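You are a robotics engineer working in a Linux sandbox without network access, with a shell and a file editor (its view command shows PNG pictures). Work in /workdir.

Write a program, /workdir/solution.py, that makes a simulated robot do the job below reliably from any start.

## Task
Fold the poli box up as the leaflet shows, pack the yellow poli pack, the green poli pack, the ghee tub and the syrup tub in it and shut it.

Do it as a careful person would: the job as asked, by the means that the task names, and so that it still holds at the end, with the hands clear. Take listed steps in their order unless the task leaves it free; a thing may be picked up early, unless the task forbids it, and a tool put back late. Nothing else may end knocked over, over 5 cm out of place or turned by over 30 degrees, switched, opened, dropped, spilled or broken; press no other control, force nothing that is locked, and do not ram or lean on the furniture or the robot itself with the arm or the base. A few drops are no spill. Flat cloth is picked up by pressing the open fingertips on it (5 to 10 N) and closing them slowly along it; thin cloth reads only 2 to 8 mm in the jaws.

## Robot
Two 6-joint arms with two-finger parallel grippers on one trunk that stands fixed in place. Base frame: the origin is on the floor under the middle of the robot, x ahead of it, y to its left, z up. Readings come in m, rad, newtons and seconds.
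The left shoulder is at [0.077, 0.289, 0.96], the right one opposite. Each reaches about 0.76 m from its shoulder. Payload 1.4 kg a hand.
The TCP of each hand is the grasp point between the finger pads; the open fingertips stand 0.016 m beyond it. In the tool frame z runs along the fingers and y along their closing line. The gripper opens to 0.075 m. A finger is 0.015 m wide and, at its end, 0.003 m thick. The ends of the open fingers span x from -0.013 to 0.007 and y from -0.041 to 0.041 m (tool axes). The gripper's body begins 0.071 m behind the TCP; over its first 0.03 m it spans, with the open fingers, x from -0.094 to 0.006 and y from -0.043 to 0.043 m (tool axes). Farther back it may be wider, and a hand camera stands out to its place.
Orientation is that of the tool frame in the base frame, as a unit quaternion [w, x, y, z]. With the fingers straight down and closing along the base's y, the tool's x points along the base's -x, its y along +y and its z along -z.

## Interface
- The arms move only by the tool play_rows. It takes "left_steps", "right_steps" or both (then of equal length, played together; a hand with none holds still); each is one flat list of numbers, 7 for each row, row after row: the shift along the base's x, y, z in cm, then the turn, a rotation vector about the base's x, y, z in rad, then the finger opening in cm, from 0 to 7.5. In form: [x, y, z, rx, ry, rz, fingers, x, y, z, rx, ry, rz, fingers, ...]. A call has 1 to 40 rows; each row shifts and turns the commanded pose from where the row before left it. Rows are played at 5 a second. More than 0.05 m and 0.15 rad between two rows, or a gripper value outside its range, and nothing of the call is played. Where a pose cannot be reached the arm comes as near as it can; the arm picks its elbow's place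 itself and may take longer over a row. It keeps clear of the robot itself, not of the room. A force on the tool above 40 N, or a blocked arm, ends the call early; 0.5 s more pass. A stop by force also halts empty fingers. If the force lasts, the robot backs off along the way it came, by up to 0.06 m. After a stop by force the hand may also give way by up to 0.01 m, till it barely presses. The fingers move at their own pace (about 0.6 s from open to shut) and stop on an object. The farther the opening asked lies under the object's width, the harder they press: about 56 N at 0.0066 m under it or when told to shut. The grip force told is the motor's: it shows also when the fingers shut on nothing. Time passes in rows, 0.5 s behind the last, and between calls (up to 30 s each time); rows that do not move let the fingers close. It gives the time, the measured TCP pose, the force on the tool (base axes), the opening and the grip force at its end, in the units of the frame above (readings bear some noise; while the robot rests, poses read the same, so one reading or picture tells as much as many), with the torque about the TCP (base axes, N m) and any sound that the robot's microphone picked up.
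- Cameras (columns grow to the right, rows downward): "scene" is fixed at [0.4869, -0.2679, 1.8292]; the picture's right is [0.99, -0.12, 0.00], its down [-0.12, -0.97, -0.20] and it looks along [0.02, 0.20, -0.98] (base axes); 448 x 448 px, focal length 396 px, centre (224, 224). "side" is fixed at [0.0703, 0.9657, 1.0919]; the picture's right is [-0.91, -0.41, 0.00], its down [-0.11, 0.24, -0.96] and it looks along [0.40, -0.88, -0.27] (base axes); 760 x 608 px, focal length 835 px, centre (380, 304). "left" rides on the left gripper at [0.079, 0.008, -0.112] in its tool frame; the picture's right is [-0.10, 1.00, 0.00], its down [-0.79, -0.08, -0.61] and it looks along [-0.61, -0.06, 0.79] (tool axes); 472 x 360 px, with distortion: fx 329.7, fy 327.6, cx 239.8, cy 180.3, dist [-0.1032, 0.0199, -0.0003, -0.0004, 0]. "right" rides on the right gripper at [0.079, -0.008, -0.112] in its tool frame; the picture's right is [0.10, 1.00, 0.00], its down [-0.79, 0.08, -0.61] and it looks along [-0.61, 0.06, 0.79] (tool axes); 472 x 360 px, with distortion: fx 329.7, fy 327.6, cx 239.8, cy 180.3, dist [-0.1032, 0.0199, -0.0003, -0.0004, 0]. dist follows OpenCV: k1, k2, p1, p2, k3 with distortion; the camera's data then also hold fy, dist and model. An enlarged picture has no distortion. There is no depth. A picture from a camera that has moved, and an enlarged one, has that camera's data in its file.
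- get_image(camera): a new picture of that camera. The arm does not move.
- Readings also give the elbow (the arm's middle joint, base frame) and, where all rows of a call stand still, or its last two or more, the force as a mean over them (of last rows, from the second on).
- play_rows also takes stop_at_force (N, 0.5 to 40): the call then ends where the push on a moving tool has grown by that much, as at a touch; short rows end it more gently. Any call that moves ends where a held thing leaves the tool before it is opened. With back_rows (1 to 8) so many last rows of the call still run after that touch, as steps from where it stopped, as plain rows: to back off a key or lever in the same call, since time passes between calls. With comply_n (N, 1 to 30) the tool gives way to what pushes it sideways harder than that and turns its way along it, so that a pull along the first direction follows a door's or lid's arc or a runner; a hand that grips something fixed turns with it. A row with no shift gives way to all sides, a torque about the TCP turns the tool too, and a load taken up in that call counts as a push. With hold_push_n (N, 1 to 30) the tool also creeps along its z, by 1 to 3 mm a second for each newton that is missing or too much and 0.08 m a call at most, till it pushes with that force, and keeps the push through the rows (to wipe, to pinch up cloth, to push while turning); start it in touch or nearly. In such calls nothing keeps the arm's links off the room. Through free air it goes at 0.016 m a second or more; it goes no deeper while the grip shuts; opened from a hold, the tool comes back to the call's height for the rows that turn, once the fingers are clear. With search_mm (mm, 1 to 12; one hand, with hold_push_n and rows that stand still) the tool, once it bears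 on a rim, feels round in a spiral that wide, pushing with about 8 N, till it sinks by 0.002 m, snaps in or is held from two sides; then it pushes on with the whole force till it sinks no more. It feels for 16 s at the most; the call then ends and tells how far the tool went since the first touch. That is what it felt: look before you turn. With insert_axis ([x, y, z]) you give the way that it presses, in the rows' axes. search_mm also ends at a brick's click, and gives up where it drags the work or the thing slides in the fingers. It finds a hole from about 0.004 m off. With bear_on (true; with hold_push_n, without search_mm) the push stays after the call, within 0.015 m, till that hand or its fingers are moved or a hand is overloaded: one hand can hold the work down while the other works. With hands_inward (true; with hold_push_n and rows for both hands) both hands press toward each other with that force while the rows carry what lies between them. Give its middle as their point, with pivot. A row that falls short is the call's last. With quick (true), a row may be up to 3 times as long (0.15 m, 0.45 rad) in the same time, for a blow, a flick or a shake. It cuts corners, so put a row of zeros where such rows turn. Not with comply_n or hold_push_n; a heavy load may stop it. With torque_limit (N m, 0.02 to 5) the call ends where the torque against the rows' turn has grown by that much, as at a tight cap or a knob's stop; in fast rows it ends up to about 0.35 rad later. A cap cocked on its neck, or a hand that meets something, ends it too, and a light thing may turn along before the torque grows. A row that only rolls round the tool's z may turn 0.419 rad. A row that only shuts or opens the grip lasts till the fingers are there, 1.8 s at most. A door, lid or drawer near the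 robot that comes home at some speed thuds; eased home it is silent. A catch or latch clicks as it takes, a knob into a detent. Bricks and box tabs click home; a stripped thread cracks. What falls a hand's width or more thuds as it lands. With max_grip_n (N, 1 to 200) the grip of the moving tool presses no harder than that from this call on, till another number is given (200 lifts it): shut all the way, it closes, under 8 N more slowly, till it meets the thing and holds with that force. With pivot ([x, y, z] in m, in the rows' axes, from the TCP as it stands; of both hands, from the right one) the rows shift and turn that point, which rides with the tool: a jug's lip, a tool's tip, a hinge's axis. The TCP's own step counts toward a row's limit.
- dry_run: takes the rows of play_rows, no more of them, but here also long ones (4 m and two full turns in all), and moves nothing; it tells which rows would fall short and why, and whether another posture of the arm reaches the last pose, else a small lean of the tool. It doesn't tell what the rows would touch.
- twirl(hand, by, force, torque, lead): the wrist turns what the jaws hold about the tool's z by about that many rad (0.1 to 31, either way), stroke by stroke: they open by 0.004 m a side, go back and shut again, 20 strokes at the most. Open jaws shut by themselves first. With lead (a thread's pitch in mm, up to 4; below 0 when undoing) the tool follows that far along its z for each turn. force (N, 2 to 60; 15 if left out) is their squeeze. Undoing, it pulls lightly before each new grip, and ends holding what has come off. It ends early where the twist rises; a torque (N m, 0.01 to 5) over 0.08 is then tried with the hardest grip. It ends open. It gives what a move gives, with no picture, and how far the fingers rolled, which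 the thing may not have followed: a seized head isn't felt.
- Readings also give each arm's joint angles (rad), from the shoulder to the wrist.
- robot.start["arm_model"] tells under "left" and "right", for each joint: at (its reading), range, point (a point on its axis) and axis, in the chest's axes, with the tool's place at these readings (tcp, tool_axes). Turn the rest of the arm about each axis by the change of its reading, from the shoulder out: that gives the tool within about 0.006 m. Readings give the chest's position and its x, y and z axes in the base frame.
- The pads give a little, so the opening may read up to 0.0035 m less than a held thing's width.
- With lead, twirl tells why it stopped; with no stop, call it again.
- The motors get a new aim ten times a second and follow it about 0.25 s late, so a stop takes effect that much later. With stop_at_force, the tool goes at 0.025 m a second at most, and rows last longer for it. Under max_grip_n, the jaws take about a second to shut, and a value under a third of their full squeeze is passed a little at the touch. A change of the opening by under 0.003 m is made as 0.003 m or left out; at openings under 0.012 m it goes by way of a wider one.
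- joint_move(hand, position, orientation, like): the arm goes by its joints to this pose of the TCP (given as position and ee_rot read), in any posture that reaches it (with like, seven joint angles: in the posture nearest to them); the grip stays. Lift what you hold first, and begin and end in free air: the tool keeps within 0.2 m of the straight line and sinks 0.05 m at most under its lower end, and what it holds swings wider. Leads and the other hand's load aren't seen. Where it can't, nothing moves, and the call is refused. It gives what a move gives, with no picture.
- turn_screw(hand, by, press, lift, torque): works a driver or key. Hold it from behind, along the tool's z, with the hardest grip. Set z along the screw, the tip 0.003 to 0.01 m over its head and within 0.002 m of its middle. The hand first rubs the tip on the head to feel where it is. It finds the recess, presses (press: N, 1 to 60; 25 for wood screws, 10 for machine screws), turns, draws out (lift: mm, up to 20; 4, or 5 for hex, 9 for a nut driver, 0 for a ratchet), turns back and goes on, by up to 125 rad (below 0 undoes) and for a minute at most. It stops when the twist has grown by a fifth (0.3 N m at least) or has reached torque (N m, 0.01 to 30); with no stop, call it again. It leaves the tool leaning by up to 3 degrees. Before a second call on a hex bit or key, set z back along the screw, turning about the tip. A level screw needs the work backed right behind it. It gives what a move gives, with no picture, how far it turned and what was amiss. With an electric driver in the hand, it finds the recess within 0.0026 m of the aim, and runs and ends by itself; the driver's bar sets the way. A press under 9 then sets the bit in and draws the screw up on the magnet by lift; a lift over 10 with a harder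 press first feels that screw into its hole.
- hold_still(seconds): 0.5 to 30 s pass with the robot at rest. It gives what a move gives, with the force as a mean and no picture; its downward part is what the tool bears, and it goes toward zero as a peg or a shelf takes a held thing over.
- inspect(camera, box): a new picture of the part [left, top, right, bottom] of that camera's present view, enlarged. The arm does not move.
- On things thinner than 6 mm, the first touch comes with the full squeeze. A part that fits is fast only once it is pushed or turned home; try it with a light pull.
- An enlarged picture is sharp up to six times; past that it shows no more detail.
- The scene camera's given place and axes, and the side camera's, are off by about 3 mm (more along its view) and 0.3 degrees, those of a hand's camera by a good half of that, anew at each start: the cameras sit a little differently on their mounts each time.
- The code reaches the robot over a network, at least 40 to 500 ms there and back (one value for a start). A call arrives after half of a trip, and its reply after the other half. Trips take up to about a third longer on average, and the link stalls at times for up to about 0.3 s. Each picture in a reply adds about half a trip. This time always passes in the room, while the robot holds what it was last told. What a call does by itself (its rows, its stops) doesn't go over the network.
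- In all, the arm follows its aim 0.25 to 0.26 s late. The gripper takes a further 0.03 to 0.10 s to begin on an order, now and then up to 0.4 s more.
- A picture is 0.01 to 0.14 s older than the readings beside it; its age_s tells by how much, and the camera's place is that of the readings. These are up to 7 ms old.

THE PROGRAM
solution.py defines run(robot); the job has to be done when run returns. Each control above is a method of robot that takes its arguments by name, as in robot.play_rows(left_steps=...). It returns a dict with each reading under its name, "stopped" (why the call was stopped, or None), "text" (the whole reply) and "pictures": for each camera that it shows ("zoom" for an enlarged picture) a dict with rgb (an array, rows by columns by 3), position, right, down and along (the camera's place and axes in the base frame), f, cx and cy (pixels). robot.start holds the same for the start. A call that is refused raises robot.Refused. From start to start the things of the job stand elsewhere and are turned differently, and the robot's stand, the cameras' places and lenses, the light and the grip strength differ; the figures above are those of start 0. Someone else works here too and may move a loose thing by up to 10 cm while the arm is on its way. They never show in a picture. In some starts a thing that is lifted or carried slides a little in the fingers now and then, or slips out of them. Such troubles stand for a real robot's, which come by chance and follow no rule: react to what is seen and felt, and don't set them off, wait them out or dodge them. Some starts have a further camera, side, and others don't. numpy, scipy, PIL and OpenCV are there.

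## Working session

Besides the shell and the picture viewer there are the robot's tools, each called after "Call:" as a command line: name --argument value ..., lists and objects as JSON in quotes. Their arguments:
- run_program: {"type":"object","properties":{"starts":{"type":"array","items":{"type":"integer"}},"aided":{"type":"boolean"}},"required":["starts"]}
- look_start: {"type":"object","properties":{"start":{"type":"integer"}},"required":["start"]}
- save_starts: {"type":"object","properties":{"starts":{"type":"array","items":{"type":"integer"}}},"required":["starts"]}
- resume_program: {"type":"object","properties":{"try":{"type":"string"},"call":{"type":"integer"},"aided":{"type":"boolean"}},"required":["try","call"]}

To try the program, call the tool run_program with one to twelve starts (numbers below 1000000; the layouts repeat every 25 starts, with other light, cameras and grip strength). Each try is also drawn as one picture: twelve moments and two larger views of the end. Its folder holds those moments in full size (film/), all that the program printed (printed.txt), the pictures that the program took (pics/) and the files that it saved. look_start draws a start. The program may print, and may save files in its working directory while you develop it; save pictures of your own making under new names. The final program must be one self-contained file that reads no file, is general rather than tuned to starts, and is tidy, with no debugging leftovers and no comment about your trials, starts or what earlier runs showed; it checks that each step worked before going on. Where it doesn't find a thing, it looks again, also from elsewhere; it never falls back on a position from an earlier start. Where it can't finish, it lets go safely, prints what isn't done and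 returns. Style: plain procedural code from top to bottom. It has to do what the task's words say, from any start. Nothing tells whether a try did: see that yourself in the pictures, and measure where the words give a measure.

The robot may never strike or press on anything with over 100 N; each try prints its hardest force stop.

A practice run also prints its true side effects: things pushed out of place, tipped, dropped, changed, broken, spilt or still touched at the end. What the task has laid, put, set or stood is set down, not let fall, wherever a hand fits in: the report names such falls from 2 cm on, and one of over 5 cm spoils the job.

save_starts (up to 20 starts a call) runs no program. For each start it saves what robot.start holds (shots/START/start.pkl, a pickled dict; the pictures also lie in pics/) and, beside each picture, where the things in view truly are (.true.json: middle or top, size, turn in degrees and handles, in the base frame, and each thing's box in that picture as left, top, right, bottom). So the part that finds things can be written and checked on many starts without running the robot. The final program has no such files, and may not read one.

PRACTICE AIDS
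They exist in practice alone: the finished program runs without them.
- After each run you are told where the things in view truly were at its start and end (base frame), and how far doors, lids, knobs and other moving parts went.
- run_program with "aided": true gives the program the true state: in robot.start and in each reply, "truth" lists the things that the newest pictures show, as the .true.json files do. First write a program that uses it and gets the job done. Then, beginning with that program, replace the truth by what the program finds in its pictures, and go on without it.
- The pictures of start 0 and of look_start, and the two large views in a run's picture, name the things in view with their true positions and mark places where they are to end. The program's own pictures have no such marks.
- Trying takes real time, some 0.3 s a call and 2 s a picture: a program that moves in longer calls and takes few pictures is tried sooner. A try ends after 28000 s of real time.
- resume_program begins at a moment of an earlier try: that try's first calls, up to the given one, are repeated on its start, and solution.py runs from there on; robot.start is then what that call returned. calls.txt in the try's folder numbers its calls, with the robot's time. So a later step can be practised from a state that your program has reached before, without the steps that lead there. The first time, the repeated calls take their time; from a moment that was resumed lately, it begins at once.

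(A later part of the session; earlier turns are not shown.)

```bash
cd /workdir; cat dev/45_slide.py
```

```text
# ---------------------------------------------------------------- sliding the box and the tray

GRID = np.array([0.02, 0.02, 0, np.radians(10)])
WAY = np.array([1, 1, 0, 0.15])  # what a shift and a turn count toward the length of a way


def shape_of(name):
    if name == "box":
        return outline_points(S["angles"], step=30)
    rim = along_outline(footprint(np.zeros(4), TRAY)[:, :2] / MM, 15)[0]
    return np.c_[rim, np.full(len(rim), 40)]


def carried(pose, start, end):
    """Where a pose that keeps its place on a thing is when the thing has been moved."""
    M = rot(EZ * (end[3] - start[3]))
    return end[:3] + M @ (pose[0] - start[:3]), M @ pose[1], pose[2], (pose[3].reshape(2, 3) @ M.T).ravel()


def carried_solids(solids, start, end):
    M = rot(EZ * (end[3] - start[3]))
    return [(A @ M.T, b + A @ (M.T @ end[:3] - start[:3]), *rest) for A, b, *rest in solids]


def shift(name, pose):
    """Take note that the box or the tray has moved, with what lies on it."""
    for k in [k for k in S["goods"] if carrier(k) == name]:
        S["goods"][k] = np.r_[to_world(in_frame(S[name], S["goods"][k][:3]), pose), S["goods"][k][3] + pose[3] - S[name][3]]
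    S[name] = pose


def standing_sides():
    return [name for name in SIDES if S["angles"][name] > 70 and S["angles"]["back wall"] + S["angles"]["lid"] < 120]


def ways(name, floor=None, spare=10):
    """The poses to which the box or the tray can be slid, the lengths of the ways, and a function that gives a way."""
    turns = 18 if name == "tray" or standing_sides() else 0
    index = np.mgrid[-25:26, -30:31, 0:1, -turns:turns + 1][:, :, :, 0]
    poses, points, floor = S[name] + np.moveaxis(index, 0, -1) * GRID, shape_of(name), floor_room(name) if floor is None else floor
    reach = np.min([np.linalg.norm((poses[:, :, 0, :3] - foot)[..., :2], axis=-1) for foot, _ in S["feet"].values()], 0)
    near = (S["top"][cells(poses[:, :, 0])] > 60) & (reach < max(0.62 if name == "box" else 0.7, reach[25, 30] + 0.02))
    near[25, 30] = True
    room = np.full(poses.shape[:3], -np.inf)
    for k in range(room.shape[2]):
        room[near, k] = elbow_room(name, poses[near, k], points, floor)
    free = room > min(room[25, 30, turns] - 2, 8)
    number = np.pad(np.where(free, np.cumsum(free).reshape(free.shape) - 1, -1), 1, constant_values=-1)
    poses, room, links = poses[free], room[free], []
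    for step in np.mgrid[-1:2, -1:2, -1:2].reshape(3, -1).T[:13]:
        a, b = number.ravel(), np.roll(number, step, (0, 1, 2)).ravel()
        a, b = a[(a >= 0) & (b >= 0)], b[(a >= 0) & (b >= 0)]
        links.append((np.linalg.norm((poses[a] - poses[b]) * WAY, axis=1) * (1 + 40 / np.maximum(room[[a, b]].min(0), 2) ** 1.5), a, b))
    length, a, b = (np.concatenate(column) for column in zip(*links))
    grips, banned = handles(name), np.zeros(len(poses), bool)

    def spanned():
        open_ = ~banned[a] & ~banned[b]
        return dijkstra(sparse.csr_matrix((length[open_], (a[open_], b[open_])), (len(poses),) * 2), False, number[26, 31, turns + 1], True)

    def route(pose):
        """The way to a pose, along all of which a hand can take the thing, or None."""
        for _ in range(6):
            lengths, before = spanned()
            chain = [np.linalg.norm((poses - pose) * WAY, axis=1).argmin()]
            if np.isinf(lengths[chain[0]]):
                break
            while before[chain[-1]] >= 0:
                chain.append(before[chain[-1]])
            path, done = poses[chain[::-1]], 0
            while done < len(path) - 1 and (count := next_leg(grips, path[done:], 4)[1]) > 1:
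                done += count - 1
            if done == len(path) - 1:
                return path
            near = np.linalg.norm((poses - path[done + 1]) * WAY, axis=1)
            banned[near < np.linalg.norm((poses - path[max(0, done - 1)]) * WAY, axis=1).clip(0, 0.05)] = True
        return None

    lengths = spanned()[0]
    kept = np.isfinite(lengths) & ((room > spare) | (lengths == 0))
    return poses[kept], lengths[kept], route


def along(option, start, poses, fixed, riding):
    """An option's clearance when the thing that it works on, and the obstacles that ride with it, are at each of many poses."""
    hand, gaps = option[1], np.full(len(poses), -np.inf)
    p, R, opening, load = (a[0] for a in stacked([option[2]]))
    spins = Rotation.from_rotvec((poses[:, 3:] - start[3]) * EZ).as_matrix()
    p, R = (p - start[:3]) @ spins.swapaxes(1, 2) + poses[:, None, :3], spins[:, None] @ R
    fit = np.flatnonzero(inverse(hand, p, R)[1].min(1) > 0.03)
    for part in np.array_split(fit, len(fit) // 300 + 1) if len(fit) else []:
        loads = (load.reshape(-1, 3) @ spins[part].swapaxes(1, 2)).reshape(len(part), -1, 6)
        clear, middles = assess(hand, p[part], R[part], opening + 0 * loads[..., 0], loads, fixed)
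        middles = (middles[:, ::2] - poses[part, None, None, :3]) @ spins[part, None] + start[:3]
        gaps[part] = np.min([clear] + [distance(middles, solid).min(1) / MM for solid in riding], 0)
    return gaps


def rough_merits(options, start, poses, fixed, riding, enough=20):
    """For each of many poses of a thing, the merit of the best option for one hand."""
    merits = np.full(len(poses), -np.inf)
    for option in sorted(options, key=lambda option: option[0]):
        open_ = np.flatnonzero(merits < 0.7 * enough - option[0])
        if len(open_):
            gaps = along(option, start, poses[open_], fixed, riding)
            merits[open_] = np.maximum(merits[open_], np.where(gaps > 0, np.minimum(gaps, enough) - option[0], -np.inf))
    return merits


def on_thing(thing, point, axes, opening):
    """The pose with the fingertips at a point, given in the frame of a thing."""
    M = rot(EZ * thing[3])
    return thing[:3] + M @ (point - axes[:, 2] * TIP) * MM, M @ axes, float(opening), NO_LOAD


def handles(name):
    """Options to slide a thing, the fixed obstacles and those that ride with it. Its details tell how hard a hand presses."""
    grips = []
    if name == "tray":
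        riding = [solid(pose, GOODS[k][0]) for k, pose in S["goods"].items() if carrier(k) == "tray"]
        rim = [(x * 128, y, 90) for x in (-1, 1) for y in (-70, 0, 70)] + [(x, y * 98, 0) for y in (-1, 1) for x in (-100, -45, 45, 100)]
        for x, y, yaw in rim:
            for flip in (0, 180):
                for tilt, sway in ((-42, 0), (-28, 0), (-14, 0), (0, 0), (20, 0), (0, -12), (0, 12), (-20, -12), (-20, 12)):
                    axes = turn(EZ, yaw + flip) @ turn(EX, sway) @ turn(EY, tilt) @ DOWN
                    grip = on_thing(S["tray"], np.array([x, y, 4 + abs(tilt) / 10]), axes, 28)
                    grips.append((abs(tilt) / 6 + abs(sway) / 2, loaded(grip, -EZ * 3), 0))
        fixed = panels()
    else:
        for side in standing_sides():
            for y in (-55, -20, 20, 55):
                for flip in (-1, 1):
                    grips += [(abs(lean) / 5 + abs(y) / 30, tool((PANELS[side][1][0], y, 28), turn(EX, lean) @ facing(EX, flip), 30), 0)
                              for lean in (-35, -18, 0, 18, 35)]
        closed = S["angles"]["back wall"] + S["angles"]["lid"] > 150
        for x, y in [] if grips else [(x, y) for x in (-45, 0, 45) for y in (-40, 5, 50)]:
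            for yaw in range(0, 360, 30):
                grips += [(abs(tilt) / 6 + np.hypot(x, y) / 30, tool((x, y, CARD + 1 + 45 * closed + abs(tilt) / 12),
                                                                      turn(EZ, yaw) @ turn(EY, tilt) @ DOWN, 70), 10) for tilt in (-36, -18, 0, 18)]
        fixed, riding = [tray_solid()], [] if closed else sweeping([{}], SIDES)
    options = [(cost, hand, [raised(grip, 85), grip], press) for cost, grip, press in grips for hand in HANDS]
    return sorted(options, key=lambda option: option[0]), S[name], fixed, riding


def next_leg(grips, path, least):
    """The best option to take a thing along a path, and for how many of its poses that will do."""
    options, start, fixed, riding = grips
    best = (-np.inf, None, 0)
    moved = [(*option[:2], [carried(pose, start, path[0]) for pose in option[2]], option[3]) for option in options]
    riding = carried_solids(riding, start, path[0])
    for merit, option, _ in rank(moved, fixed + riding, least):
        if 12 * len(path) + min(merit, 15 - option[0]) > best[0]:
            gaps = along(option, path[0], path, fixed, riding)
            count = np.argmin(np.r_[gaps, 0] > least)
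            best = max(best, (12 * count + gaps[:count].min(initial=15) - option[0], option, count), key=lambda entry: entry[0])
    return best[1:]


def drag(name, option, path):
    """Pinch a thing or press on it, and take it along a path."""
    _, hand, (above, grip), press = option
    travel(hand, above, 90, name)
    move(hand, grip, step=8)
    held = grip if press else shut(grip)
    poses = [carried(held, path[0], pose) for pose in path]
    if press:
        push = unit((path[-1] - path[0])[:3]) * (0.35 * press + 0.4 * sum(carrier(k) == "box" for k in S["goods"]))
        way = [loaded(held, -EZ * press), *[loaded(pose, push - EZ * press) for pose in poses], loaded(poses[-1], -EZ * press), poses[-1]]
    else:
        play({hand: [(*held[:3], grip[3])] * 4})
        if not 0.8 < gap(hand) < 7:
            raise Setback("the pinch missed")
        way = poses
    try:
        move(hand, *way, step=12)
    finally:
        p, R = S["aim"][hand][:2]
        shift(name, path[np.argmin([np.linalg.norm(pose[0] - p) + 0.1 * np.linalg.norm(pose[1] - R) for pose in poses])])
    end = (*poses[-1][:2], grip[2], NO_LOAD)
    play({hand: [end] * 4})
    move(hand, raised(end, 85), step=12)


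def slide(name, path):
    """Take the box or the tray along a path, with as few grips as will do; where it ends far off the path, a new one is sought."""
    for _ in range(8):
        if path is not None and np.linalg.norm((S[name] - path[0]) * WAY) > 0.025:
            path = ways(name)[2](path[-1])
        if path is None:
            raise Setback("there is no way to slide the " + name)
        if len(path) < 2:
            return
        path = np.vstack([S[name], path[1:]])
        option, count = next_leg(handles(name), path, 0)
        if count < 2:
            raise Setback("no hand can take the " + name + " farther")
        try:
            drag(name, option, path[:count])
        except Setback:
            blame(option)
            raise
        park(option[1])
        look_at(name)
        path = path[count - 1:]
        if len(path) < 2:
            return


def best_station(job, least, enough):
    """The merit of the best place for a job, if it has more than the least, and the way there."""
    start, (boxes, lengths, route) = S["box"], ways("box")
    works, obstacles, holds, hold_obstacles, *shapes = job + (None, [])[len(job) - 2:]
    kept = (np.round((boxes - start)[:, [0, 1, 3]] / GRID[[0, 1, 3]]).sum(1) % 2 == 0) | (len(boxes) < 1500)
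    reach = np.array([np.linalg.norm((boxes[:, :3] - foot)[:, :2], axis=1) for foot, _ in S["feet"].values()])
    kept &= (reach.max(0) < 0.68 if holds else True) & (reach.min(0) < 0.56)
    if shapes:
        kept[kept] = elbow_room("box", boxes[kept], swept(shapes)[::2], None, shapes) > 10
    boxes, costs, tried = boxes[kept], 18 * lengths[kept], []
    hopes = 50 + rough_merits(works, start, boxes, [tray_solid()], obstacles) - costs - 100 * np.maximum(reach.max(0)[kept] - 0.54, 0) * bool(holds)
    while len(boxes) and len(tried) < 70:
        k, best = hopes.argmax(), max([least] + [entry[0] for entry in tried])
        if hopes[k] <= best + 2 or len(tried) > 8 and best > enough:
            break
        S["box"] = boxes[k]
        moved = [(*option[:2], [carried(pose, start, boxes[k]) for pose in option[2]], None) for option in works]
        merit = plan(moved, carried_solids(obstacles, start, boxes[k]), holds, carried_solids(hold_obstacles, start, boxes[k]), *shapes)[0]
        S["box"] = start
        tried.append((merit - costs[k], k))
        off = np.linalg.norm((boxes - boxes[k]) * WAY, axis=1)
        hopes = np.where(off < 0.03, -np.inf, hopes - np.clip(hopes[k] - tried[-1][0], -10, 35) * 0.7 * np.exp(-(off / 0.09) ** 2))
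    for merit, k in sorted(tried, reverse=True)[:6]:
        if merit > least and (path := route(boxes[k])) is not None:
            return merit, path
    return -np.inf, None


def stow_tray():
    """Slide the tray out of the way, to where a hand can still take it. Tells whether it has moved."""
    trays, lengths, route = ways("tray")
    outlines = placed(shape_of("tray")[::3], trays)[..., :2]
    gains = np.minimum(np.linalg.norm(outlines - [0.42, 0.08], axis=-1).min(1), 0.3) - 0.12 * lengths
    better = np.argsort(-gains)[:600]
    better = better[gains[better] > gains[lengths.argmin()] + 0.02]
    options, start, fixed, riding = handles("tray")
    better = better[rough_merits(options, start, trays[better], fixed, riding) > 8]
    path = best_route(trays[better], gains[better], route)
    if path is not None:
        slide("tray", path)
    return path is not None


def best_route(poses, merits, route):
    """The way to the best of these poses that has one, or None."""
    return next((path for k in spread(poses, merits, 6) if (path := route(poses[k])) is not None), None)


def spread(poses, merits, count):
    """Indices of the best poses that lie well apart."""
    merits, chosen = merits.copy(), []
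    while len(chosen) < count and np.isfinite(merits).any():
        chosen.append(merits.argmax())
        merits[np.linalg.norm((poses - poses[chosen[-1]]) * WAY, axis=1) < 0.035] = -np.inf
    return np.array(chosen, int)


def ready(job, good=50):
    """Bring the box to a place where a job can be done, and give the options for the two hands."""
    for _ in range(4):
        here = job()
        merit, work, hold = plan(*here)
        if merit > good:
            break
        better, path = best_station(here, merit + 2, good)
        if max(better, merit) < good - 12 and stow_tray():
            merit, work, hold = plan(*here)
            better, path = best_station(here, merit + 2, good)
        if path is None:
            break
        slide("box", path)
        good, work = min(good, better - 8), None
    if not work:
        raise Setback("there is no room for it")
    return work, hold
```

```bash
cd /workdir; cat dev/50_fold.py dev/52_pry.py dev/57_lid.py
```

```text
# ---------------------------------------------------------------- folding

TORQUE = 1.6  # what a crease needs to go on folding, N mm for each mm of its length
OVERFOLD = 152.0  # folded this far, a crease comes back to about a right angle


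def springs_back_to(angle):
    return max(0.0, 0.62 * (angle - 13))


def on_panel(name, point, angle=None):
    """Where a point of the flat blank is now, or would be with its panel at this angle."""
    point = np.asarray(point, float)
    while name != "base":
        parent, hinge, axis, _ = PANELS[name]
        hinge = np.array([*hinge, CARD / 2])
        point = turn(axis, S["angles"][name] if angle is None else angle) @ (point - hinge) + hinge
        name, angle = parent, None
    return point


def facing(out, flip):
    """Tool axes with the fingers straight down, closing along a direction."""
    return np.array([cross(flip * out, -EZ), flip * out, -EZ]).T


def pad_corner(axes, side, opening):
    """The lowest corner of a finger's pad, in the tool frame."""
    return np.array([np.clip(-60 * axes[2, 0], -6.3, 6.3), side * opening / 2, TIP])


def holds_at(places, press, push=(0, 0, 0)):
    """A function that gives the options for pressing the blank on the table with shut fingers, at places (cost, x, y)."""
    tilts = ((0, 0), (15, -15), (15, 15), (22, 0), (32, -15), (32, 15), (35, 0), (46, 0))
    costs, heights, leans = (np.array(column) for column in zip(*(
        (tilt / 12 + abs(sway) / 15 + abs(roll) / 60, CARD + 2 + tilt / 15, turn(EY, -tilt) @ turn(EX, sway) @ turn(EZ, roll) @ DOWN)
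        for tilt, sway in tilts for roll in (-90, -45, 0, 45, 90))))

    def options():
        found, force = [], box_axes() @ push - EZ * press
        for hand in HANDS:
            for cost, x, y in places:
                axes = turn(EZ, heading(hand, to_world([x, y, 0]))) @ leans
                arms = axes[:, :, 2] * TIP * MM
                poses = zip(to_world([x, y, 0]) + np.outer(heights * MM, EZ) - arms, axes, 0 * costs, np.c_[force + 0 * arms, cross(arms, force)])
                found += [(cost + more, hand, [pose], (press, 0.65, 0)) for more, pose in zip(costs, poses)]
        return found

    return options


def take_hold(hold):
    _, hand, (pose,), (press, *_) = hold
    loose = (*pose[:3], NO_LOAD)
    travel(hand, displaced(loose, EZ * 0.012), 90, "box")
    move(hand, loose, loaded(pose, -EZ * press), step=4)


def loaded(pose, force):
    """The pose with a force (base frame) at the fingertips."""
    return (*pose[:3], np.r_[force, np.cross(pose[1][:, 2] * TIP * MM, force)])


def work(hand, poses, hold, step=5.0):
    """Move one hand while the other holds the blank down and against its push."""
    path, last = [], S["aim"][hand]
    for pose in poses:
        path += line(last, pose, step)
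        last = pose
    held = [loaded(hold[2][0], -hold[3][1] * pose[3][:3] * [1, 1, 0] - EZ * hold[3][0]) for pose in path]
    play({hand: path, hold[1]: held})


def pinch_and_turn(hand, strokes, hold, dwell=0.0):
    come, fold, back, go = strokes
    if hold:
        take_hold(hold)
    travel(hand, come[0], 80, None if hold else "box")
    move(hand, come[1], step=8)
    play({hand: [come[2]] * 4})
    if not 0.8 < gap(hand) < 7:
        raise Setback("the pinch missed")
    move(hand, *fold, step=10)
    if dwell:
        S["reply"] = S["robot"].hold_still(seconds=dwell)
    move(hand, *back, step=10)
    play({hand: [go[0]] * 3})
    move(hand, go[1], step=12)


def roll_and_hold(hand, strokes, hold):
    """A crease that is held folded for a while springs back less."""
    pinch_and_turn(hand, strokes, hold, 5.0)


def attempt(job, action, expected, good=50):
    """Do a job once, get the hands clear, and see how near the panels have come to the angles that are expected."""
    chosen = []
    try:
        (_, hand, _, strokes), hold = chosen = ready(job, good)
        action(hand, strokes, hold)
        park(hand)
        park(other(hand))
    except Setback as reason:
        blame(*chosen)
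        recover(reason)
    look_at("box", expected)


def handiest(names, least, job):
    """One after the other, the panel that is easiest to work on of those that do not yet rest at the least angle.

    With each near miss, a little less will do.
    """
    failures, misses = dict.fromkeys(names, 0), dict.fromkeys(names, 0)
    for _ in range(4 * len(names) + 6):
        left = [name for name in names if S["angles"][name] < least - 2 * min(4, misses[name])]
        if not left:
            return
        name = max(left, key=lambda name: (-failures[name], plan(*job(name))[0])) if left[1:] else left[0]
        before = S["angles"][name]
        yield name
        failures[name] += S["angles"][name] < before + 15
        misses[name] += S["angles"][name] > least - 10
    raise Trouble("the " + left[0] + " will not stay folded")


def ears_of(side):
    return [name for name in PANELS if PANELS[name][0] == side]


def pry_poses(name, y, upright):
    """One fingertip bears on the base by the crease, while the other is squeezed against the side's edge and takes it up."""
    _, point, axis, _ = PANELS[name]
    out = np.cross(EZ, axis)
    side = np.sign(upright[:, 1] @ out)

    def pose(angle, off=0.0, up=0.0, load=1.0, spread=0.0):
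        tip = on_panel(name, [139.6 * out[0], y, 0], angle) + out * off
        span = tip - [point[0] - 7 * out[0], y, CARD + angle / 28]
        axes, opening = turn(axis, np.degrees(np.arctan2(span[2], span @ out))) @ upright, np.linalg.norm(span)
        outer = turn(axis, angle) @ (EZ * min(angle / 13, 1) * TORQUE * 186 / 48 - out * 12) * (off == 0) - EZ * spread
        net = -(EZ * 20 + out * 4.5 * (off == 0)) * load
        return tool(tip - span + EZ * up, axes, opening, pad_corner(axes, -side, opening), net, np.cross(span * MM, outer))

    down = [pose(0, 6, up=12, load=0), pose(0, 6, load=0), pose(0, 6, spread=5)]
    lift = [pose(0, spread=5)] * 4 + [pose(0, spread=1)] + [pose(a) for a in np.linspace(3, 27, 9)]
    return down, lift, [pose(27, 6, load=0.8), pose(20, 10, up=6, load=0)]


def pry_job(name):
    works = []
    for y in (-55, 0, 55):
        for flip in (-1, 1):
            for lean in (-30, -15, 0, 15, 30):
                down, lift, away = strokes = pry_poses(name, y, turn(EX, lean) @ facing(EX, flip))
                works += [(abs(lean) / 2 + abs(y) / 30, hand, [down[0], lift[0], lift[-1], away[-1]], strokes) for hand in HANDS]
    return works, panels((name, *ears_of(name)))


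def side_stroke(name, y, upright):
    """A pad goes under the edge of a side that stands off the table, takes it right over and lets it back."""
    _, point, axis, _ = PANELS[name]
    out, rest = np.cross(EZ, axis), S["angles"][name]
    side = np.sign(upright[:, 1] @ out)

    def pose(angle, under, share=0.0, push=0.0, off=0.0, down=0.0):
        wedge, opening = np.interp(angle, (35, 110), (15, -12)), np.interp(angle, (95, 140), (75, 30))
        axes, M = turn(axis, -wedge) @ upright, turn(axis, angle)
        past = np.clip((angle + wedge - 85) / 10, 0, 1)
        tip = on_panel(name, [139.6 * out[0], y, 0], angle) - under * (turn(axis, max(angle, 90 - wedge)) @ out) + off * out
        torque = share * TORQUE * 186 * np.interp(angle, (40, 70, 135, 150), (1, 0.8, 0.9, 1.7))
        return tool(tip, axes, opening, pad_corner(axes, side, opening), M @ (EZ * torque / (48 - under * past) - out * push) - EZ * down)

    gap = min(49.5 * np.sin(np.radians(rest)), 15.0)
    stroke = [pose(rest, -12, off=11), pose(rest, gap, off=10, down=3 * (gap < 15)),
              pose(rest, gap, 0, 2, down=2 * (gap < 15)), pose(rest + 3, gap, 0.2, 4 * (gap < 15))]
    stroke += [pose(a, np.interp(a, (50, 85), (gap, 15)), min(1.0, (a - rest) / (rest / 0.62 + 13 - rest)), np.interp(a, (25, 55), (4, 2.5)))
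               for a in np.linspace(rest + 13, OVERFOLD + 6, 12)]
    return stroke + [pose(a, 15, (a - 90) / 85, 1) for a in (135, 115, 95)] + [pose(85, 4, off=12)]


def over_ear(y, upright):
    """The cost of having the fingers' broad backs low over an ear, which has to rise as its side goes over."""
    _, along_side, up = upright @ [-0.77, 0, -0.64]
    way = 96 - y * np.sign(along_side)
    return max(0.0, min(0.15 * (125 - way), 0.4 * (45 - way * up / abs(along_side))))


def side_job(name):
    sign = np.sign(PANELS[name][1][0])
    works = []
    for y in (-70, -35, 0, 35, 70):
        for flip in (-1, 1):
            for lean in (-30, -15, 0, 15, 30):
                upright = turn(EX, lean) @ facing(EX, flip)
                stroke, cost = side_stroke(name, y, upright), abs(lean) / 3 + abs(y) / 30 + over_ear(y, upright)
                works += [(cost, hand, [stroke[k] for k in (1, 4, 7, 10, 13, 15)], stroke) for hand in HANDS]
    places = [(max(0, -sign * x - 20) ** 2 / 90 + abs(y) / 40, x, y) for x in sign * np.array([-55, -35, -15]) for y in (-85, -55, -20, 20, 55, 85)]
    solids = panels() + panels(**{name: 120}) + panels(**{name: OVERFOLD})
    return works, panels((name, *ears_of(name))), holds_at(places, 15, (sign * 5, 0, 0)), solids


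def pry(hand, strokes, hold):
    down, lift, away = strokes
    travel(hand, down[0], 70, "box")
    move(hand, *down[1:], step=6)
    play({hand: [(p, R, 0.0, load) for p, R, _, load in lift]}, max_grip_n=14)
    S["aim"][hand] = (*S["aim"][hand][:2], gap(hand), S["aim"][hand][3])
    move(hand, *away, step=10, max_grip_n=200)


def aimed(pose, hold, share):
    """The pose with its push across the blank turned toward the holding hand, so that the blank does not spin."""
    way, push = np.array([hold[2][0][0] - pose[0], pose[3][:3]]) @ box_axes()
    return (*pose[:3], pose[3] + loaded(pose, box_axes()[:, 1] * share * push[0] * np.clip(way[1] / way[0], -0.5, 0.5))[3])


def lift_side(hand, stroke, hold):
    take_hold(hold)
    travel(hand, stroke[0], 60)
    work(hand, [aimed(stroke[k], hold, np.interp(k, (7, 10), (1, 0))) for k in range(1, 16)], hold)
    S["reply"] = S["robot"].hold_still(seconds=25)
    work(hand, stroke[16:], hold, 8)


def fold_sides():
    for name in handiest(SIDES, 89, side_job):
        if S["angles"][name] < 12:
            S["angles"][name] = 0.0
            attempt(lambda: pry_job(name), pry, {})
            S["angles"][name] = 7.0
        attempt(lambda: side_job(name), lift_side, {name: 88.0, **dict.fromkeys(ears_of(name), -15.0)}, 42)


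def lid_state(total):
    """How the back wall and the lid share a push that brings the lid to this angle from the table."""
    wall, lid = S["angles"]["back wall"], S["angles"]["lid"]
    first = min(1.0, (total - wall - lid) / (90 - wall + 11 + 0.6 * lid))
    return {"back wall": wall + (90 - wall) * first, "lid": total - wall - (90 - wall) * first}


def on_lid(x, length, state):
    """A point on the outside of the lid, so far from its crease, and the way in which it is pushed shut."""
    R, t = panel_frames({**S["angles"], **state})["lid"]
    return R @ [x, 144.6 + length, 0] + t, R[:, 2]


def lid_stroke(x, axes, totals):
    """The shut fingers take the lid by its end and push it over."""
    def pose(total, share, off=0.0):
        length = np.interp(total, (90, 150), (195, 120)) if total > 90 else 223
        point, normal = on_lid(x, length, lid_state(total))
        tip = point + axes[:, 2] * 28 * (total <= 90) + EY * (5 + off)
        return tool(tip, axes, 0, force=normal * share * TORQUE * 180 / length)

    rest = S["angles"]["back wall"] + S["angles"]["lid"]
    return [pose(totals[0], 0, 25)] + [pose(a, 0.8) for a in totals[1:]], [pose(a, 0.3) for a in totals[-2:3:-1]] + [pose(65, 0, 30)]


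def lid_job(end=130):
    totals = np.linspace(S["angles"]["back wall"] + S["angles"]["lid"], end, 9)
    works = []
    for x in (-50, 0, 50):
        for roll in range(0, 360, 45):
            for lean in (-30, 0, 30):
                for tilt in (0, 20):
                    strokes = lid_stroke(x, turn(EX, -tilt) @ turn(EY, lean) @ turn(EZ, roll) @ DOWN, totals)
                    works += [(abs(lean) / 6 + abs(x) / 25 + tilt / 10, hand, strokes[0], strokes) for hand in HANDS]
    states = [lid_state(a) for a in totals]
    places = [(abs(x) / 30, x, y) for x in (-40, 0, 40) for y in (-50, -30, -10)]
    return works, sweeping(states, ("lid", "lid flap")), holds_at(places, 12), sweeping(states), *states[::2]


def roll_stroke(name, tip, way, flip, end, yielding={}):
    """The fingers take a panel and turn it about its crease; the panels that bear it give way to the angles given."""
    rest, last = S["angles"][name], springs_back_to(end)

    def state(angle, share):
        return {name: angle, **{k: S["angles"][k] + (v - S["angles"][k]) * share for k, v in yielding.items()}}

    def pose(angle, share=0.0, opening=0.0, back=0.0):
        return pinching(name, tip, way, flip, opening, back, **state(angle, share))

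    fold, back = np.linspace((rest, 0), (end, 1), 13)[1:], np.linspace((end, 1), (last, 0), 7)[1:]
    strokes = ([pose(rest, 0, 45, 40), pose(rest, 0, 45), pose(rest)], [pose(*a) for a in fold], [pose(*a) for a in back],
               [pose(last, 0, 25), pose(last, 0, 25, 40)])
    return strokes, strokes[0][:2] + strokes[1][1::2] + strokes[3][1:], [state(*a) for a in [(rest, 0)] * 2 + [*fold[1::2], (last, 0)]]


def base_places():
    return [(0, x, y) for x in (-50, 0, 50) for y in (-55, -20, 20)]


def wing_job(name, end=164):
    sx, works = np.sign(PANELS[name][1][0]), []
    for lean in (6, 12, 18):
        strokes, keys, states = roll_stroke(name, (sx * 119, 294), -90 - sx * lean, -sx, end)
        works += [(abs(lean - 12) / 3, hand, keys, strokes) for hand in HANDS]
    return works, sweeping(states, (name, "lid"), ("lid flap",)), holds_at(base_places(), 10), sweeping(states), *states[::3]


def flap_job(end=124):
    works = []
    for x in (-40, 0, 40):
        for flip in (-1, 1):
            for lean in (-30, -15, 0, 15, 30):
                strokes, keys, states = roll_stroke("lid flap", (x, 344), lean - 90, flip, end, {"back wall": S["angles"]["back wall"] - 15})
                works += [(abs(lean) / 6 + abs(x) / 25, hand, keys, strokes) for hand in HANDS]
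    return works, sweeping(states, ("lid flap", "lid")), holds_at(base_places(), 10), sweeping(states), *states[::3]


def push_lid(hand, strokes, hold):
    push, back = strokes
    take_hold(hold)
    travel(hand, push[0], 110)
    work(hand, push[1:] + back, hold, 10)


def fold_lid():
    for name in handiest(["back wall"], 14, None):
        attempt(lambda: tilt_job(name, 70), pinch_and_turn, {name: 22.0, "lid": 0.0})
    for name in handiest(["back wall"], 32, None):
        attempt(lid_job, push_lid, {name: 40.0, "lid": 16.0}, 42)
    for name in handiest(WINGS, 89, wing_job):
        attempt(lambda: wing_job(name), roll_and_hold, {name: 93.0, "lid flap": -7.0})
    S["utmost"]["lid flap"] = 65.0  # it springs back at least so far; seen edge on, it could be taken for folded farther
    for name in handiest(["lid flap"], 55, None):
        attempt(flap_job, pinch_and_turn, {name: 64.0}, 44)
```

```bash
cd /workdir; cat dev/55_fold2.py; grep -n "#\|\"\"\"" dev/40_cal.py dev/42_room.py | cut -c1-190; python3 -m pyflakes --version 2>/dev/null
```

```text
def pinching(name, tip, way, flip, opening=0.0, back=0.0, **angles):
    """The pose that has a panel between the fingers; they point `way` degrees from the flat blank's X."""
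    R, t = panel_frames({**S["angles"], **angles})[name]
    z = turn(EZ, way) @ EX
    axes = np.array([cross(flip * EZ, z), flip * EZ, z]).T
    return tool(R @ ([*tip, CARD / 2] - back * z) + t, R @ axes, opening)


def ear_stroke(name, flip, lean, end):
    """The fingers take the ear from above and turn it about its crease, while the side leans out a little."""
    sx, sy = np.sign(PANELS[name][3][0])
    side, rest = PANELS[name][0], S["angles"][name]
    tip = sx * 121, sy * (93.3 + (42 if flip * sx * sy < 0 else 33))

    def pose(angle, opening=0.0, back=0.0):
        return pinching(name, tip, 90 + sx * 90 + lean, flip, opening, back, **{name: angle, side: 88})

    last = springs_back_to(end)
    return ([pose(rest, 40, 35), pose(rest, 40), pose(rest)], [pose(a) for a in np.linspace(rest, end, 13)[1:]],
            [pose(a) for a in np.linspace(end, last, 7)[1:]], [pose(last, 30), pose(last, 30, 35)])


def flat_places():
    """Where the blank may be held against a level push."""
    places = [(0, x, y) for x in (-50, 0, 50) for y in (-55, 0, 55)]
    return places + [(1, x, y) for x in (-60, 0, 60) for y in (-180, -125, 125, 190, 260)]


def ear_job(name):
    works = []
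    for end in (158, 100):
        if springs_back_to(end) > S["angles"][name] + 35 or end > 150:
            for flip in (-1, 1):
                for lean in (-15, 0, 15):
                    come, fold, _, go = strokes = ear_stroke(name, flip, lean, end)
                    keys = come[:2] + fold[1::2] + go[1:]
                    works += [(abs(lean) / 3 + (end < 150) * 12, hand, keys, strokes) for hand in HANDS]
    solids = panels() + panels(**{name: 60}) + panels(**{name: 120})
    return works, panels((name, PANELS[name][0])), holds_at(flat_places(), 8), solids


def fold_ears():
    for name in handiest(EARS, 80, ear_job):
        attempt(lambda: ear_job(name), roll_and_hold, {name: 86.0})


def exerting(pose, point, force, moment=(0, 0, 0)):
    """The pose with a force at a point and a moment, given in the box frame."""
    B = box_axes()
    return (*pose[:3], np.r_[B @ force, cross(to_world(point) - pose[0], B @ force) + B @ moment])


def tilt_stroke(name, y, lean, flip, end):
    """The fingers take a side and tip the box on its back or its front, so that the table folds the wall there."""
    sx, sy = np.sign(PANELS[name][1][0]), np.sign(end)

    def pose(tilt, opening=0.0, back=0.0, share=0.0):
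        held = pinching(name, (sx * 113, sy * y), 90 + sx * (90 - sy * lean), flip, opening, back, base=tilt)
        return exerting(held, (0, sy * 96.5, 0), -EZ * (3.5 - sy) * share, -EX * 0.3 * sy * share)

    return ([pose(0, 30, 50), pose(0, 30), pose(0)], [pose(a, share=1) for a in np.linspace(0, end, 11)[1:]],
            [pose(a, share=max(0.0, a / end * 2 - 1)) for a in np.linspace(end, 0, 11)[1:]], [pose(0, 30), pose(0, 30, 50)])


def tilt_job(wall, end):
    works = []
    for name in SIDES:
        for y in (-10, 25, 45, 65):
            for flip in (-1, 1):
                for lean in (0, 12, 24, 35, 46, 58):
                    come, fold, back, go = strokes = tilt_stroke(name, y, lean, flip, end)
                    keys = come[:2] + fold[1::2] + back[4:5] + go
                    works += [(abs(lean - abs(end) / 2) / 8, hand, keys, strokes) for hand in HANDS]
    rest = {wall: springs_back_to(abs(end) - 5)}
    states = [{}, {}] + [{"base": a, wall: abs(a)} for a in np.r_[np.linspace(0, end, 6)[1:], end / 2]] + [rest, rest]
    return works, sweeping(states, SIDES), None, [], *states[2::2]


def wall_end(x, front, top, inner):
    """A point on the free edge of the inner wall, the wall's normal and the way out along it."""
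    R, t = panel_frames({**S["angles"], "front wall": front, "wall top": top, "inner wall": inner})["inner wall"]
    return R @ [x, -198, 0] + t, R[:, 2], -R[:, 1]


def wall_roll_stroke(x, upright):
    """The inner finger takes the wall up and rolls it over, while the outer one comes down behind it and backs it up."""
    need = TORQUE * 180
    front, top, inner = (S["angles"][name] for name in ("front wall", "wall top", "inner wall"))

    def pose(front, top, inner, lever=np.inf, push=0.0, off=0.0):
        total = front + top + inner
        axes = turn(EX, np.interp(total, (190, 255), (15, 0))) @ upright
        end, normal, out = wall_end(x, front, top, inner)
        margin = min(np.interp(total, (150, 190), (19, 11)), end[2] - 3)
        tip = end - margin * (out if total > 90 else EZ) - 1.5 * (normal if total > 90 else EY) - EY * off
        opening = max(0.0, (tip[1] + 96.5 + np.interp(total, (190, 230), (5, 0))) / abs(axes[1, 1]))
        force = normal * need / (lever - margin * (total > 90)) - out * push - EZ * np.interp(total, (205, 240), (0, 9))
        at = pad_corner(axes, np.sign(upright[1, 1]), opening + 3) - EZ * 1.5
        backing = max(0.0, (1.25 * need + np.cross(tip - [x, -96.5, 1.5], force)[0]) / 45) * (total > 190)
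        pose = tool(tip, axes, opening, at, force)
        return (*pose[:3], pose[3] + tool(tip, axes, opening, at + axes.T @ ([x, -98, 46] - tip), EY * backing)[3])

    def behind(angle, push, off=0.0):
        """If the wall is rolled already, the outer finger puts it upright."""
        axes, R = turn(EX, 15) @ upright, turn(EX, -angle)
        corner = R @ [x, -48, -1.5] + [0, -96.5 - off, 1.5]
        return tool(corner, axes, 70, (0, -35 * np.sign(upright[1, 1]), TIP - 10), R[:, 2] * push * need / 48)

    if front + top + inner > 100:
        stroke = [behind(front, 0, 14)] + [behind(front + (90 - front) * s, s) for s in np.linspace(0, 1, 6)]
        top, inner = min(top, 70), min(inner, 55)
        stroke.append(displaced(pose(90, top, inner), EZ * 0.01))
    else:
        stroke = [pose(front, top, inner, off=14), pose(front, top, inner, push=2.5)]
        stroke += [pose(a, top + 7, inner + 6, 100, np.interp(a, (20, 60), (3, 1))) for a in np.linspace(front + 13, 90, 6)]
    stroke += [pose(90, a, inner + 11, 59, 2) for a in np.linspace(top + 15, 90, 6)]
    return stroke + [pose(90, 90, a, 46.5) for a in np.linspace(inner + 24, 76, 6)]


def wall_job():
    works = []
    for x in (-20, 0, 20):
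        for flip in (-1, 1):
            for lean in (-35, -22, -10, 0, 10, 22, 35):
                poses = wall_roll_stroke(x, turn(EY, lean) @ facing(EY, flip))
                works += [(abs(lean) / 3 + abs(x) / 20, hand, [*poses[:7:3], *poses[7::3]], poses) for hand in HANDS]
    places = [(abs(x) / 30 + max(0, y - 30) / 8, x, y) for x in (-50, -25, 0, 25, 50) for y in (10, 35, 55, 70)]
    return works, panels((*FRONT, "left front ear", "right front ear")), holds_at(places, 14, (0, -3, 0)), panels()


def seat_job():
    works = []
    for flip in (-1, 1):
        for lean in (-30, -15, 0, 15, 30):
            axes = turn(EX, lean) @ facing(EX, flip)
            poses = [tool((0, -92, z + abs(lean) / 12), axes, 70, force=-EZ * force) for z, force in ((72, 0), (52, 0), (51, 24))]
            works += [(abs(lean) / 2, hand, poses, poses) for hand in HANDS]
    return works, panels(FRONT)


def squeeze_job():
    works = []
    for flip in (-1, 1):
        for lean in (-30, -15, 0, 15, 30):
            poses = [tool((0, -92, z), turn(EY, lean) @ facing(EY, flip), 40, force=-EZ * force) for z, force in ((75, 0), (14, 0), (14, 8))]
            works += [(abs(lean) / 3, hand, poses, poses) for hand in HANDS]
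    return works, panels((*FRONT, "left front ear", "right front ear"))


def close_wall(hand, pose):
    """Squeeze the rolled wall, with less and less load on the tabs, and bear on them again so that they catch in the slots."""
    p, R, _, load = pose
    for held, force in ((load, 40), (NO_LOAD, 200), (loaded(pose, EZ * 3)[3], 200)):
        if gap(hand) > 11:
            move(hand, (p, R, 0.0, held), rows=7, max_grip_n=force)
            play({hand: [(p, R, 0.0, held)] * 3})
    if not 6 < gap(hand) < 12:
        raise Setback("the front wall has not closed")
    move(hand, (p, R, 0.0, load), (p, R, 15.0, load), (p, R, 30.0, NO_LOAD), rows=3, max_grip_n=200)


def roll_wall(hand, stroke, hold):
    take_hold(hold)
    travel(hand, stroke[0], 70)
    work(hand, stroke[1:], hold)
    if true_pose(hand)[0][2] > stroke[-1][0][2] + 0.018:
        work(hand, [raised(displaced(stroke[-7], EZ * 0.015), 0)], hold)
        raise Setback("the inner wall has not gone down")
    close_wall(hand, stroke[-1])


def squeeze_wall(hand, poses, hold):
    travel(hand, poses[0], 80, "box")
    move(hand, poses[1], step=8)
    close_wall(hand, poses[2])


def press_down(hand, poses, hold):
    travel(hand, poses[0], 80, "box")
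    move(hand, *poses[1:], *poses[1::-1], step=5)


def fold_front():
    pressed = False
    for _ in range(10):
        if sum(S["angles"][name] for name in FRONT) < 12:
            attempt(lambda: tilt_job("front wall", -55), pinch_and_turn, {"front wall": 20.0})
        elif not wall_closed(S["angles"]):
            attempt(wall_job, roll_wall, dict.fromkeys(FRONT, 90.0))
            pressed = False
        else:
            attempt(*((squeeze_job, squeeze_wall) if pressed else (seat_job, press_down)), dict.fromkeys(FRONT, 90.0))
            pressed = not pressed
            if S["clicks"] >= 2 and pressed and wall_closed(S["angles"]):
                return
    raise Trouble("the front wall's tabs are not home")
dev/40_cal.py:2:# ---------------------------------------------------------------- calibration on the flat blank
dev/40_cal.py:5:    """Pixels of edge points, and the unit normals of the edges in the picture."""
dev/40_cal.py:15:    """Turn and shift a camera till the flat blank's edges fall on those in its picture.
dev/40_cal.py:18:    """
dev/40_cal.py:64:    """Measure where a camera stands to the blank, and keep that for the calibration. Tells whether the blank shows."""
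dev/40_cal.py:79:    """The errors of the arms and cameras and the blank's pose that explain all sights best."""
dev/40_cal.py:107:    """Poses, differing in all joints, from which a hand's camera looks at a thing."""
dev/40_cal.py:131:    """Let both hands look at the flat blank, and work out the errors. Tells whether all sights agree."""
dev/42_room.py:3:# ---------------------------------------------------------------- the room
dev/42_room.py:5:LEAFLET = np.array([0.21, 0.185, 0.258])  # half its width, and how far back and up its sheet slopes
dev/42_room.py:6:PACK, TUB, TRAY = np.array([62.5, 23, 13]), np.array([21, 21, 15.5]), np.array([130, 100, 6])  # half sizes, mm
dev/42_room.py:7:LABEL = np.array([5.5, 5.0])  # the border about a pack's label
dev/42_room.py:8:# in the order of packing: half size and place in the box
dev/42_room.py:14:    """What the robot covers in a picture of the scene camera."""
dev/42_room.py:25:    """Indices of points in the table plan."""
dev/42_room.py:31:    """The cells of the table plan within polygons."""
dev/42_room.py:48:    """How far (mm) each cell of the plan is from the marked ones."""
dev/42_room.py:53:    """The pose of the least rectangle about cells of the plan, with its x along its length."""
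dev/42_room.py:71:    """Points (mm) in the frame of a thing."""
dev/42_room.py:76:    """What one of the goods lies on: the box, the tray or the table."""
dev/42_room.py:84:    """The middle of the foot of the leaflet's sheet and the way it faces, or None."""
dev/42_room.py:114:    """The line before the robot where the cells that look like table begin: its normal, and how far off it is."""
dev/42_room.py:125:    """Where the table is and what stands on it, from scene pictures of the flat blank; hand pictures fill in what those miss."""
dev/42_room.py:166:    things = distances(distances(things) > 45) > 30  # gaps are closed, and a rim is added where the table's colour is mirrored
dev/42_room.py:168:    for hand, way in zip(HANDS, np.outer([1, -1], cross(EZ, inward))):  # beyond the table's ends there may be a wall
dev/42_room.py:173:    """Hand pictures of a part of the table which the scene camera may not take in."""
dev/42_room.py:183:    """Points along the edges of the panels, in the box frame."""
dev/42_room.py:196:    """Points of the box frame in the base frame, for each of many poses of the box."""
dev/42_room.py:202:    """How far each cell of the plan is from what lies on the table, other than this thing and its load."""
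dev/42_room.py:213:    """How well the table bears the box or the tray at many poses: 10 is safe. A tipped box bears on the wall that is down."""
dev/42_room.py:223:    """How far (mm) points of the box or the tray keep from all else, and no more than its footing, at many poses."""
```

```bash
cd /workdir; grep -h -o "[LR]FE=[-0-9]*([-0-9]*)" runs/119_start15*/log.txt | head -40 | tr '\n' ' '; echo; cat runs/124_start1013/printed.txt | head; python3 - <<'E'
import ast,re,glob
src=''.join(open(f).read() for f in sorted(glob.glob('/workdir/dev/[1-8]?_*.py')))
t=ast.parse(src)
names=[n.id for n in ast.walk(t) if isinstance(n,ast.Name) and isinstance(n.ctx,ast.Load)]
for n in t.body:
    if isinstance(n,ast.FunctionDef):
        if n.name not in names: print('unused fn',n.name)
        loads={m.id for m in ast.walk(n) if isinstance(m,ast.Name) and isinstance(m.ctx,ast.Load)}
        st={m.id for m in ast.walk(n) if isinstance(m,ast.Name) and isinstance(m.ctx,ast.Store)}|{a.arg for m in ast.walk(n) if isinstance(m,ast.arguments) for a in m.args}
        u=st-loads-{'_'}
        if u: print(n.name,'unused',u)
    elif isinstance(n,ast.Assign):
        for m in ast.walk(n):
            if isinstance(m,ast.Name) and isinstance(m.ctx,ast.Store) and m.id not in names: print('unused const',m.id)
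print([ (i+1,l.strip()[:80]) for i,l in enumerate(src.split('\n')) if 'print(' in l])
print('long',sum(len(l)>140 for l in src.split('\n')),max(len(l) for l in src.split('\n')))
E
```

```text
unused const BACK
side_stroke unused {'point'}
pry unused {'hold'}
squeeze_wall unused {'hold'}
press_down unused {'hold'}
lid_stroke unused {'rest'}
unused fn run
[(577, 'print("tight travel", hand, best[0])'), (617, 'print("while drawing back:", reason)'), (972, 'def footprint(pose, half):'), (1063, 'known = [footprint(S["tray"], TRAY)]'), (1065, 'outline = hull((sure | fill([footprint(S["tray"], TRAY - 10)])) & (plan_points(0'), (1117, 'outlines = [footprint(pose, GOODS[k][0]) for k, pose in S["goods"].items() if ca'), (1119, 'outlines.append(footprint(S["tray"], TRAY))'), (1387, 'points = footprint(place_of(name), TRAY if name == "tray" else GOODS[name][0])'), (1441, 'print("setback:", reason)'), (1469, 'rim = along_outline(footprint(np.zeros(4), TRAY)[:, :2] / MM, 15)[0]'), (2408, 'x, y, _ = to_box(footprint(S["goods"][name], GOODS[name][0])).T'), (2575, 'lane = distances(fill([footprint(S["tray"] + (home - S["tray"]) * s, TRAY) for s'), (2602, 'print("setback:", reason)'), (2631, 'print("Stopped, as", reason, "- not done:", ", ".join(left))'), (2637, 'print("Not tidied up:", reason)')]
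long 11 148
```

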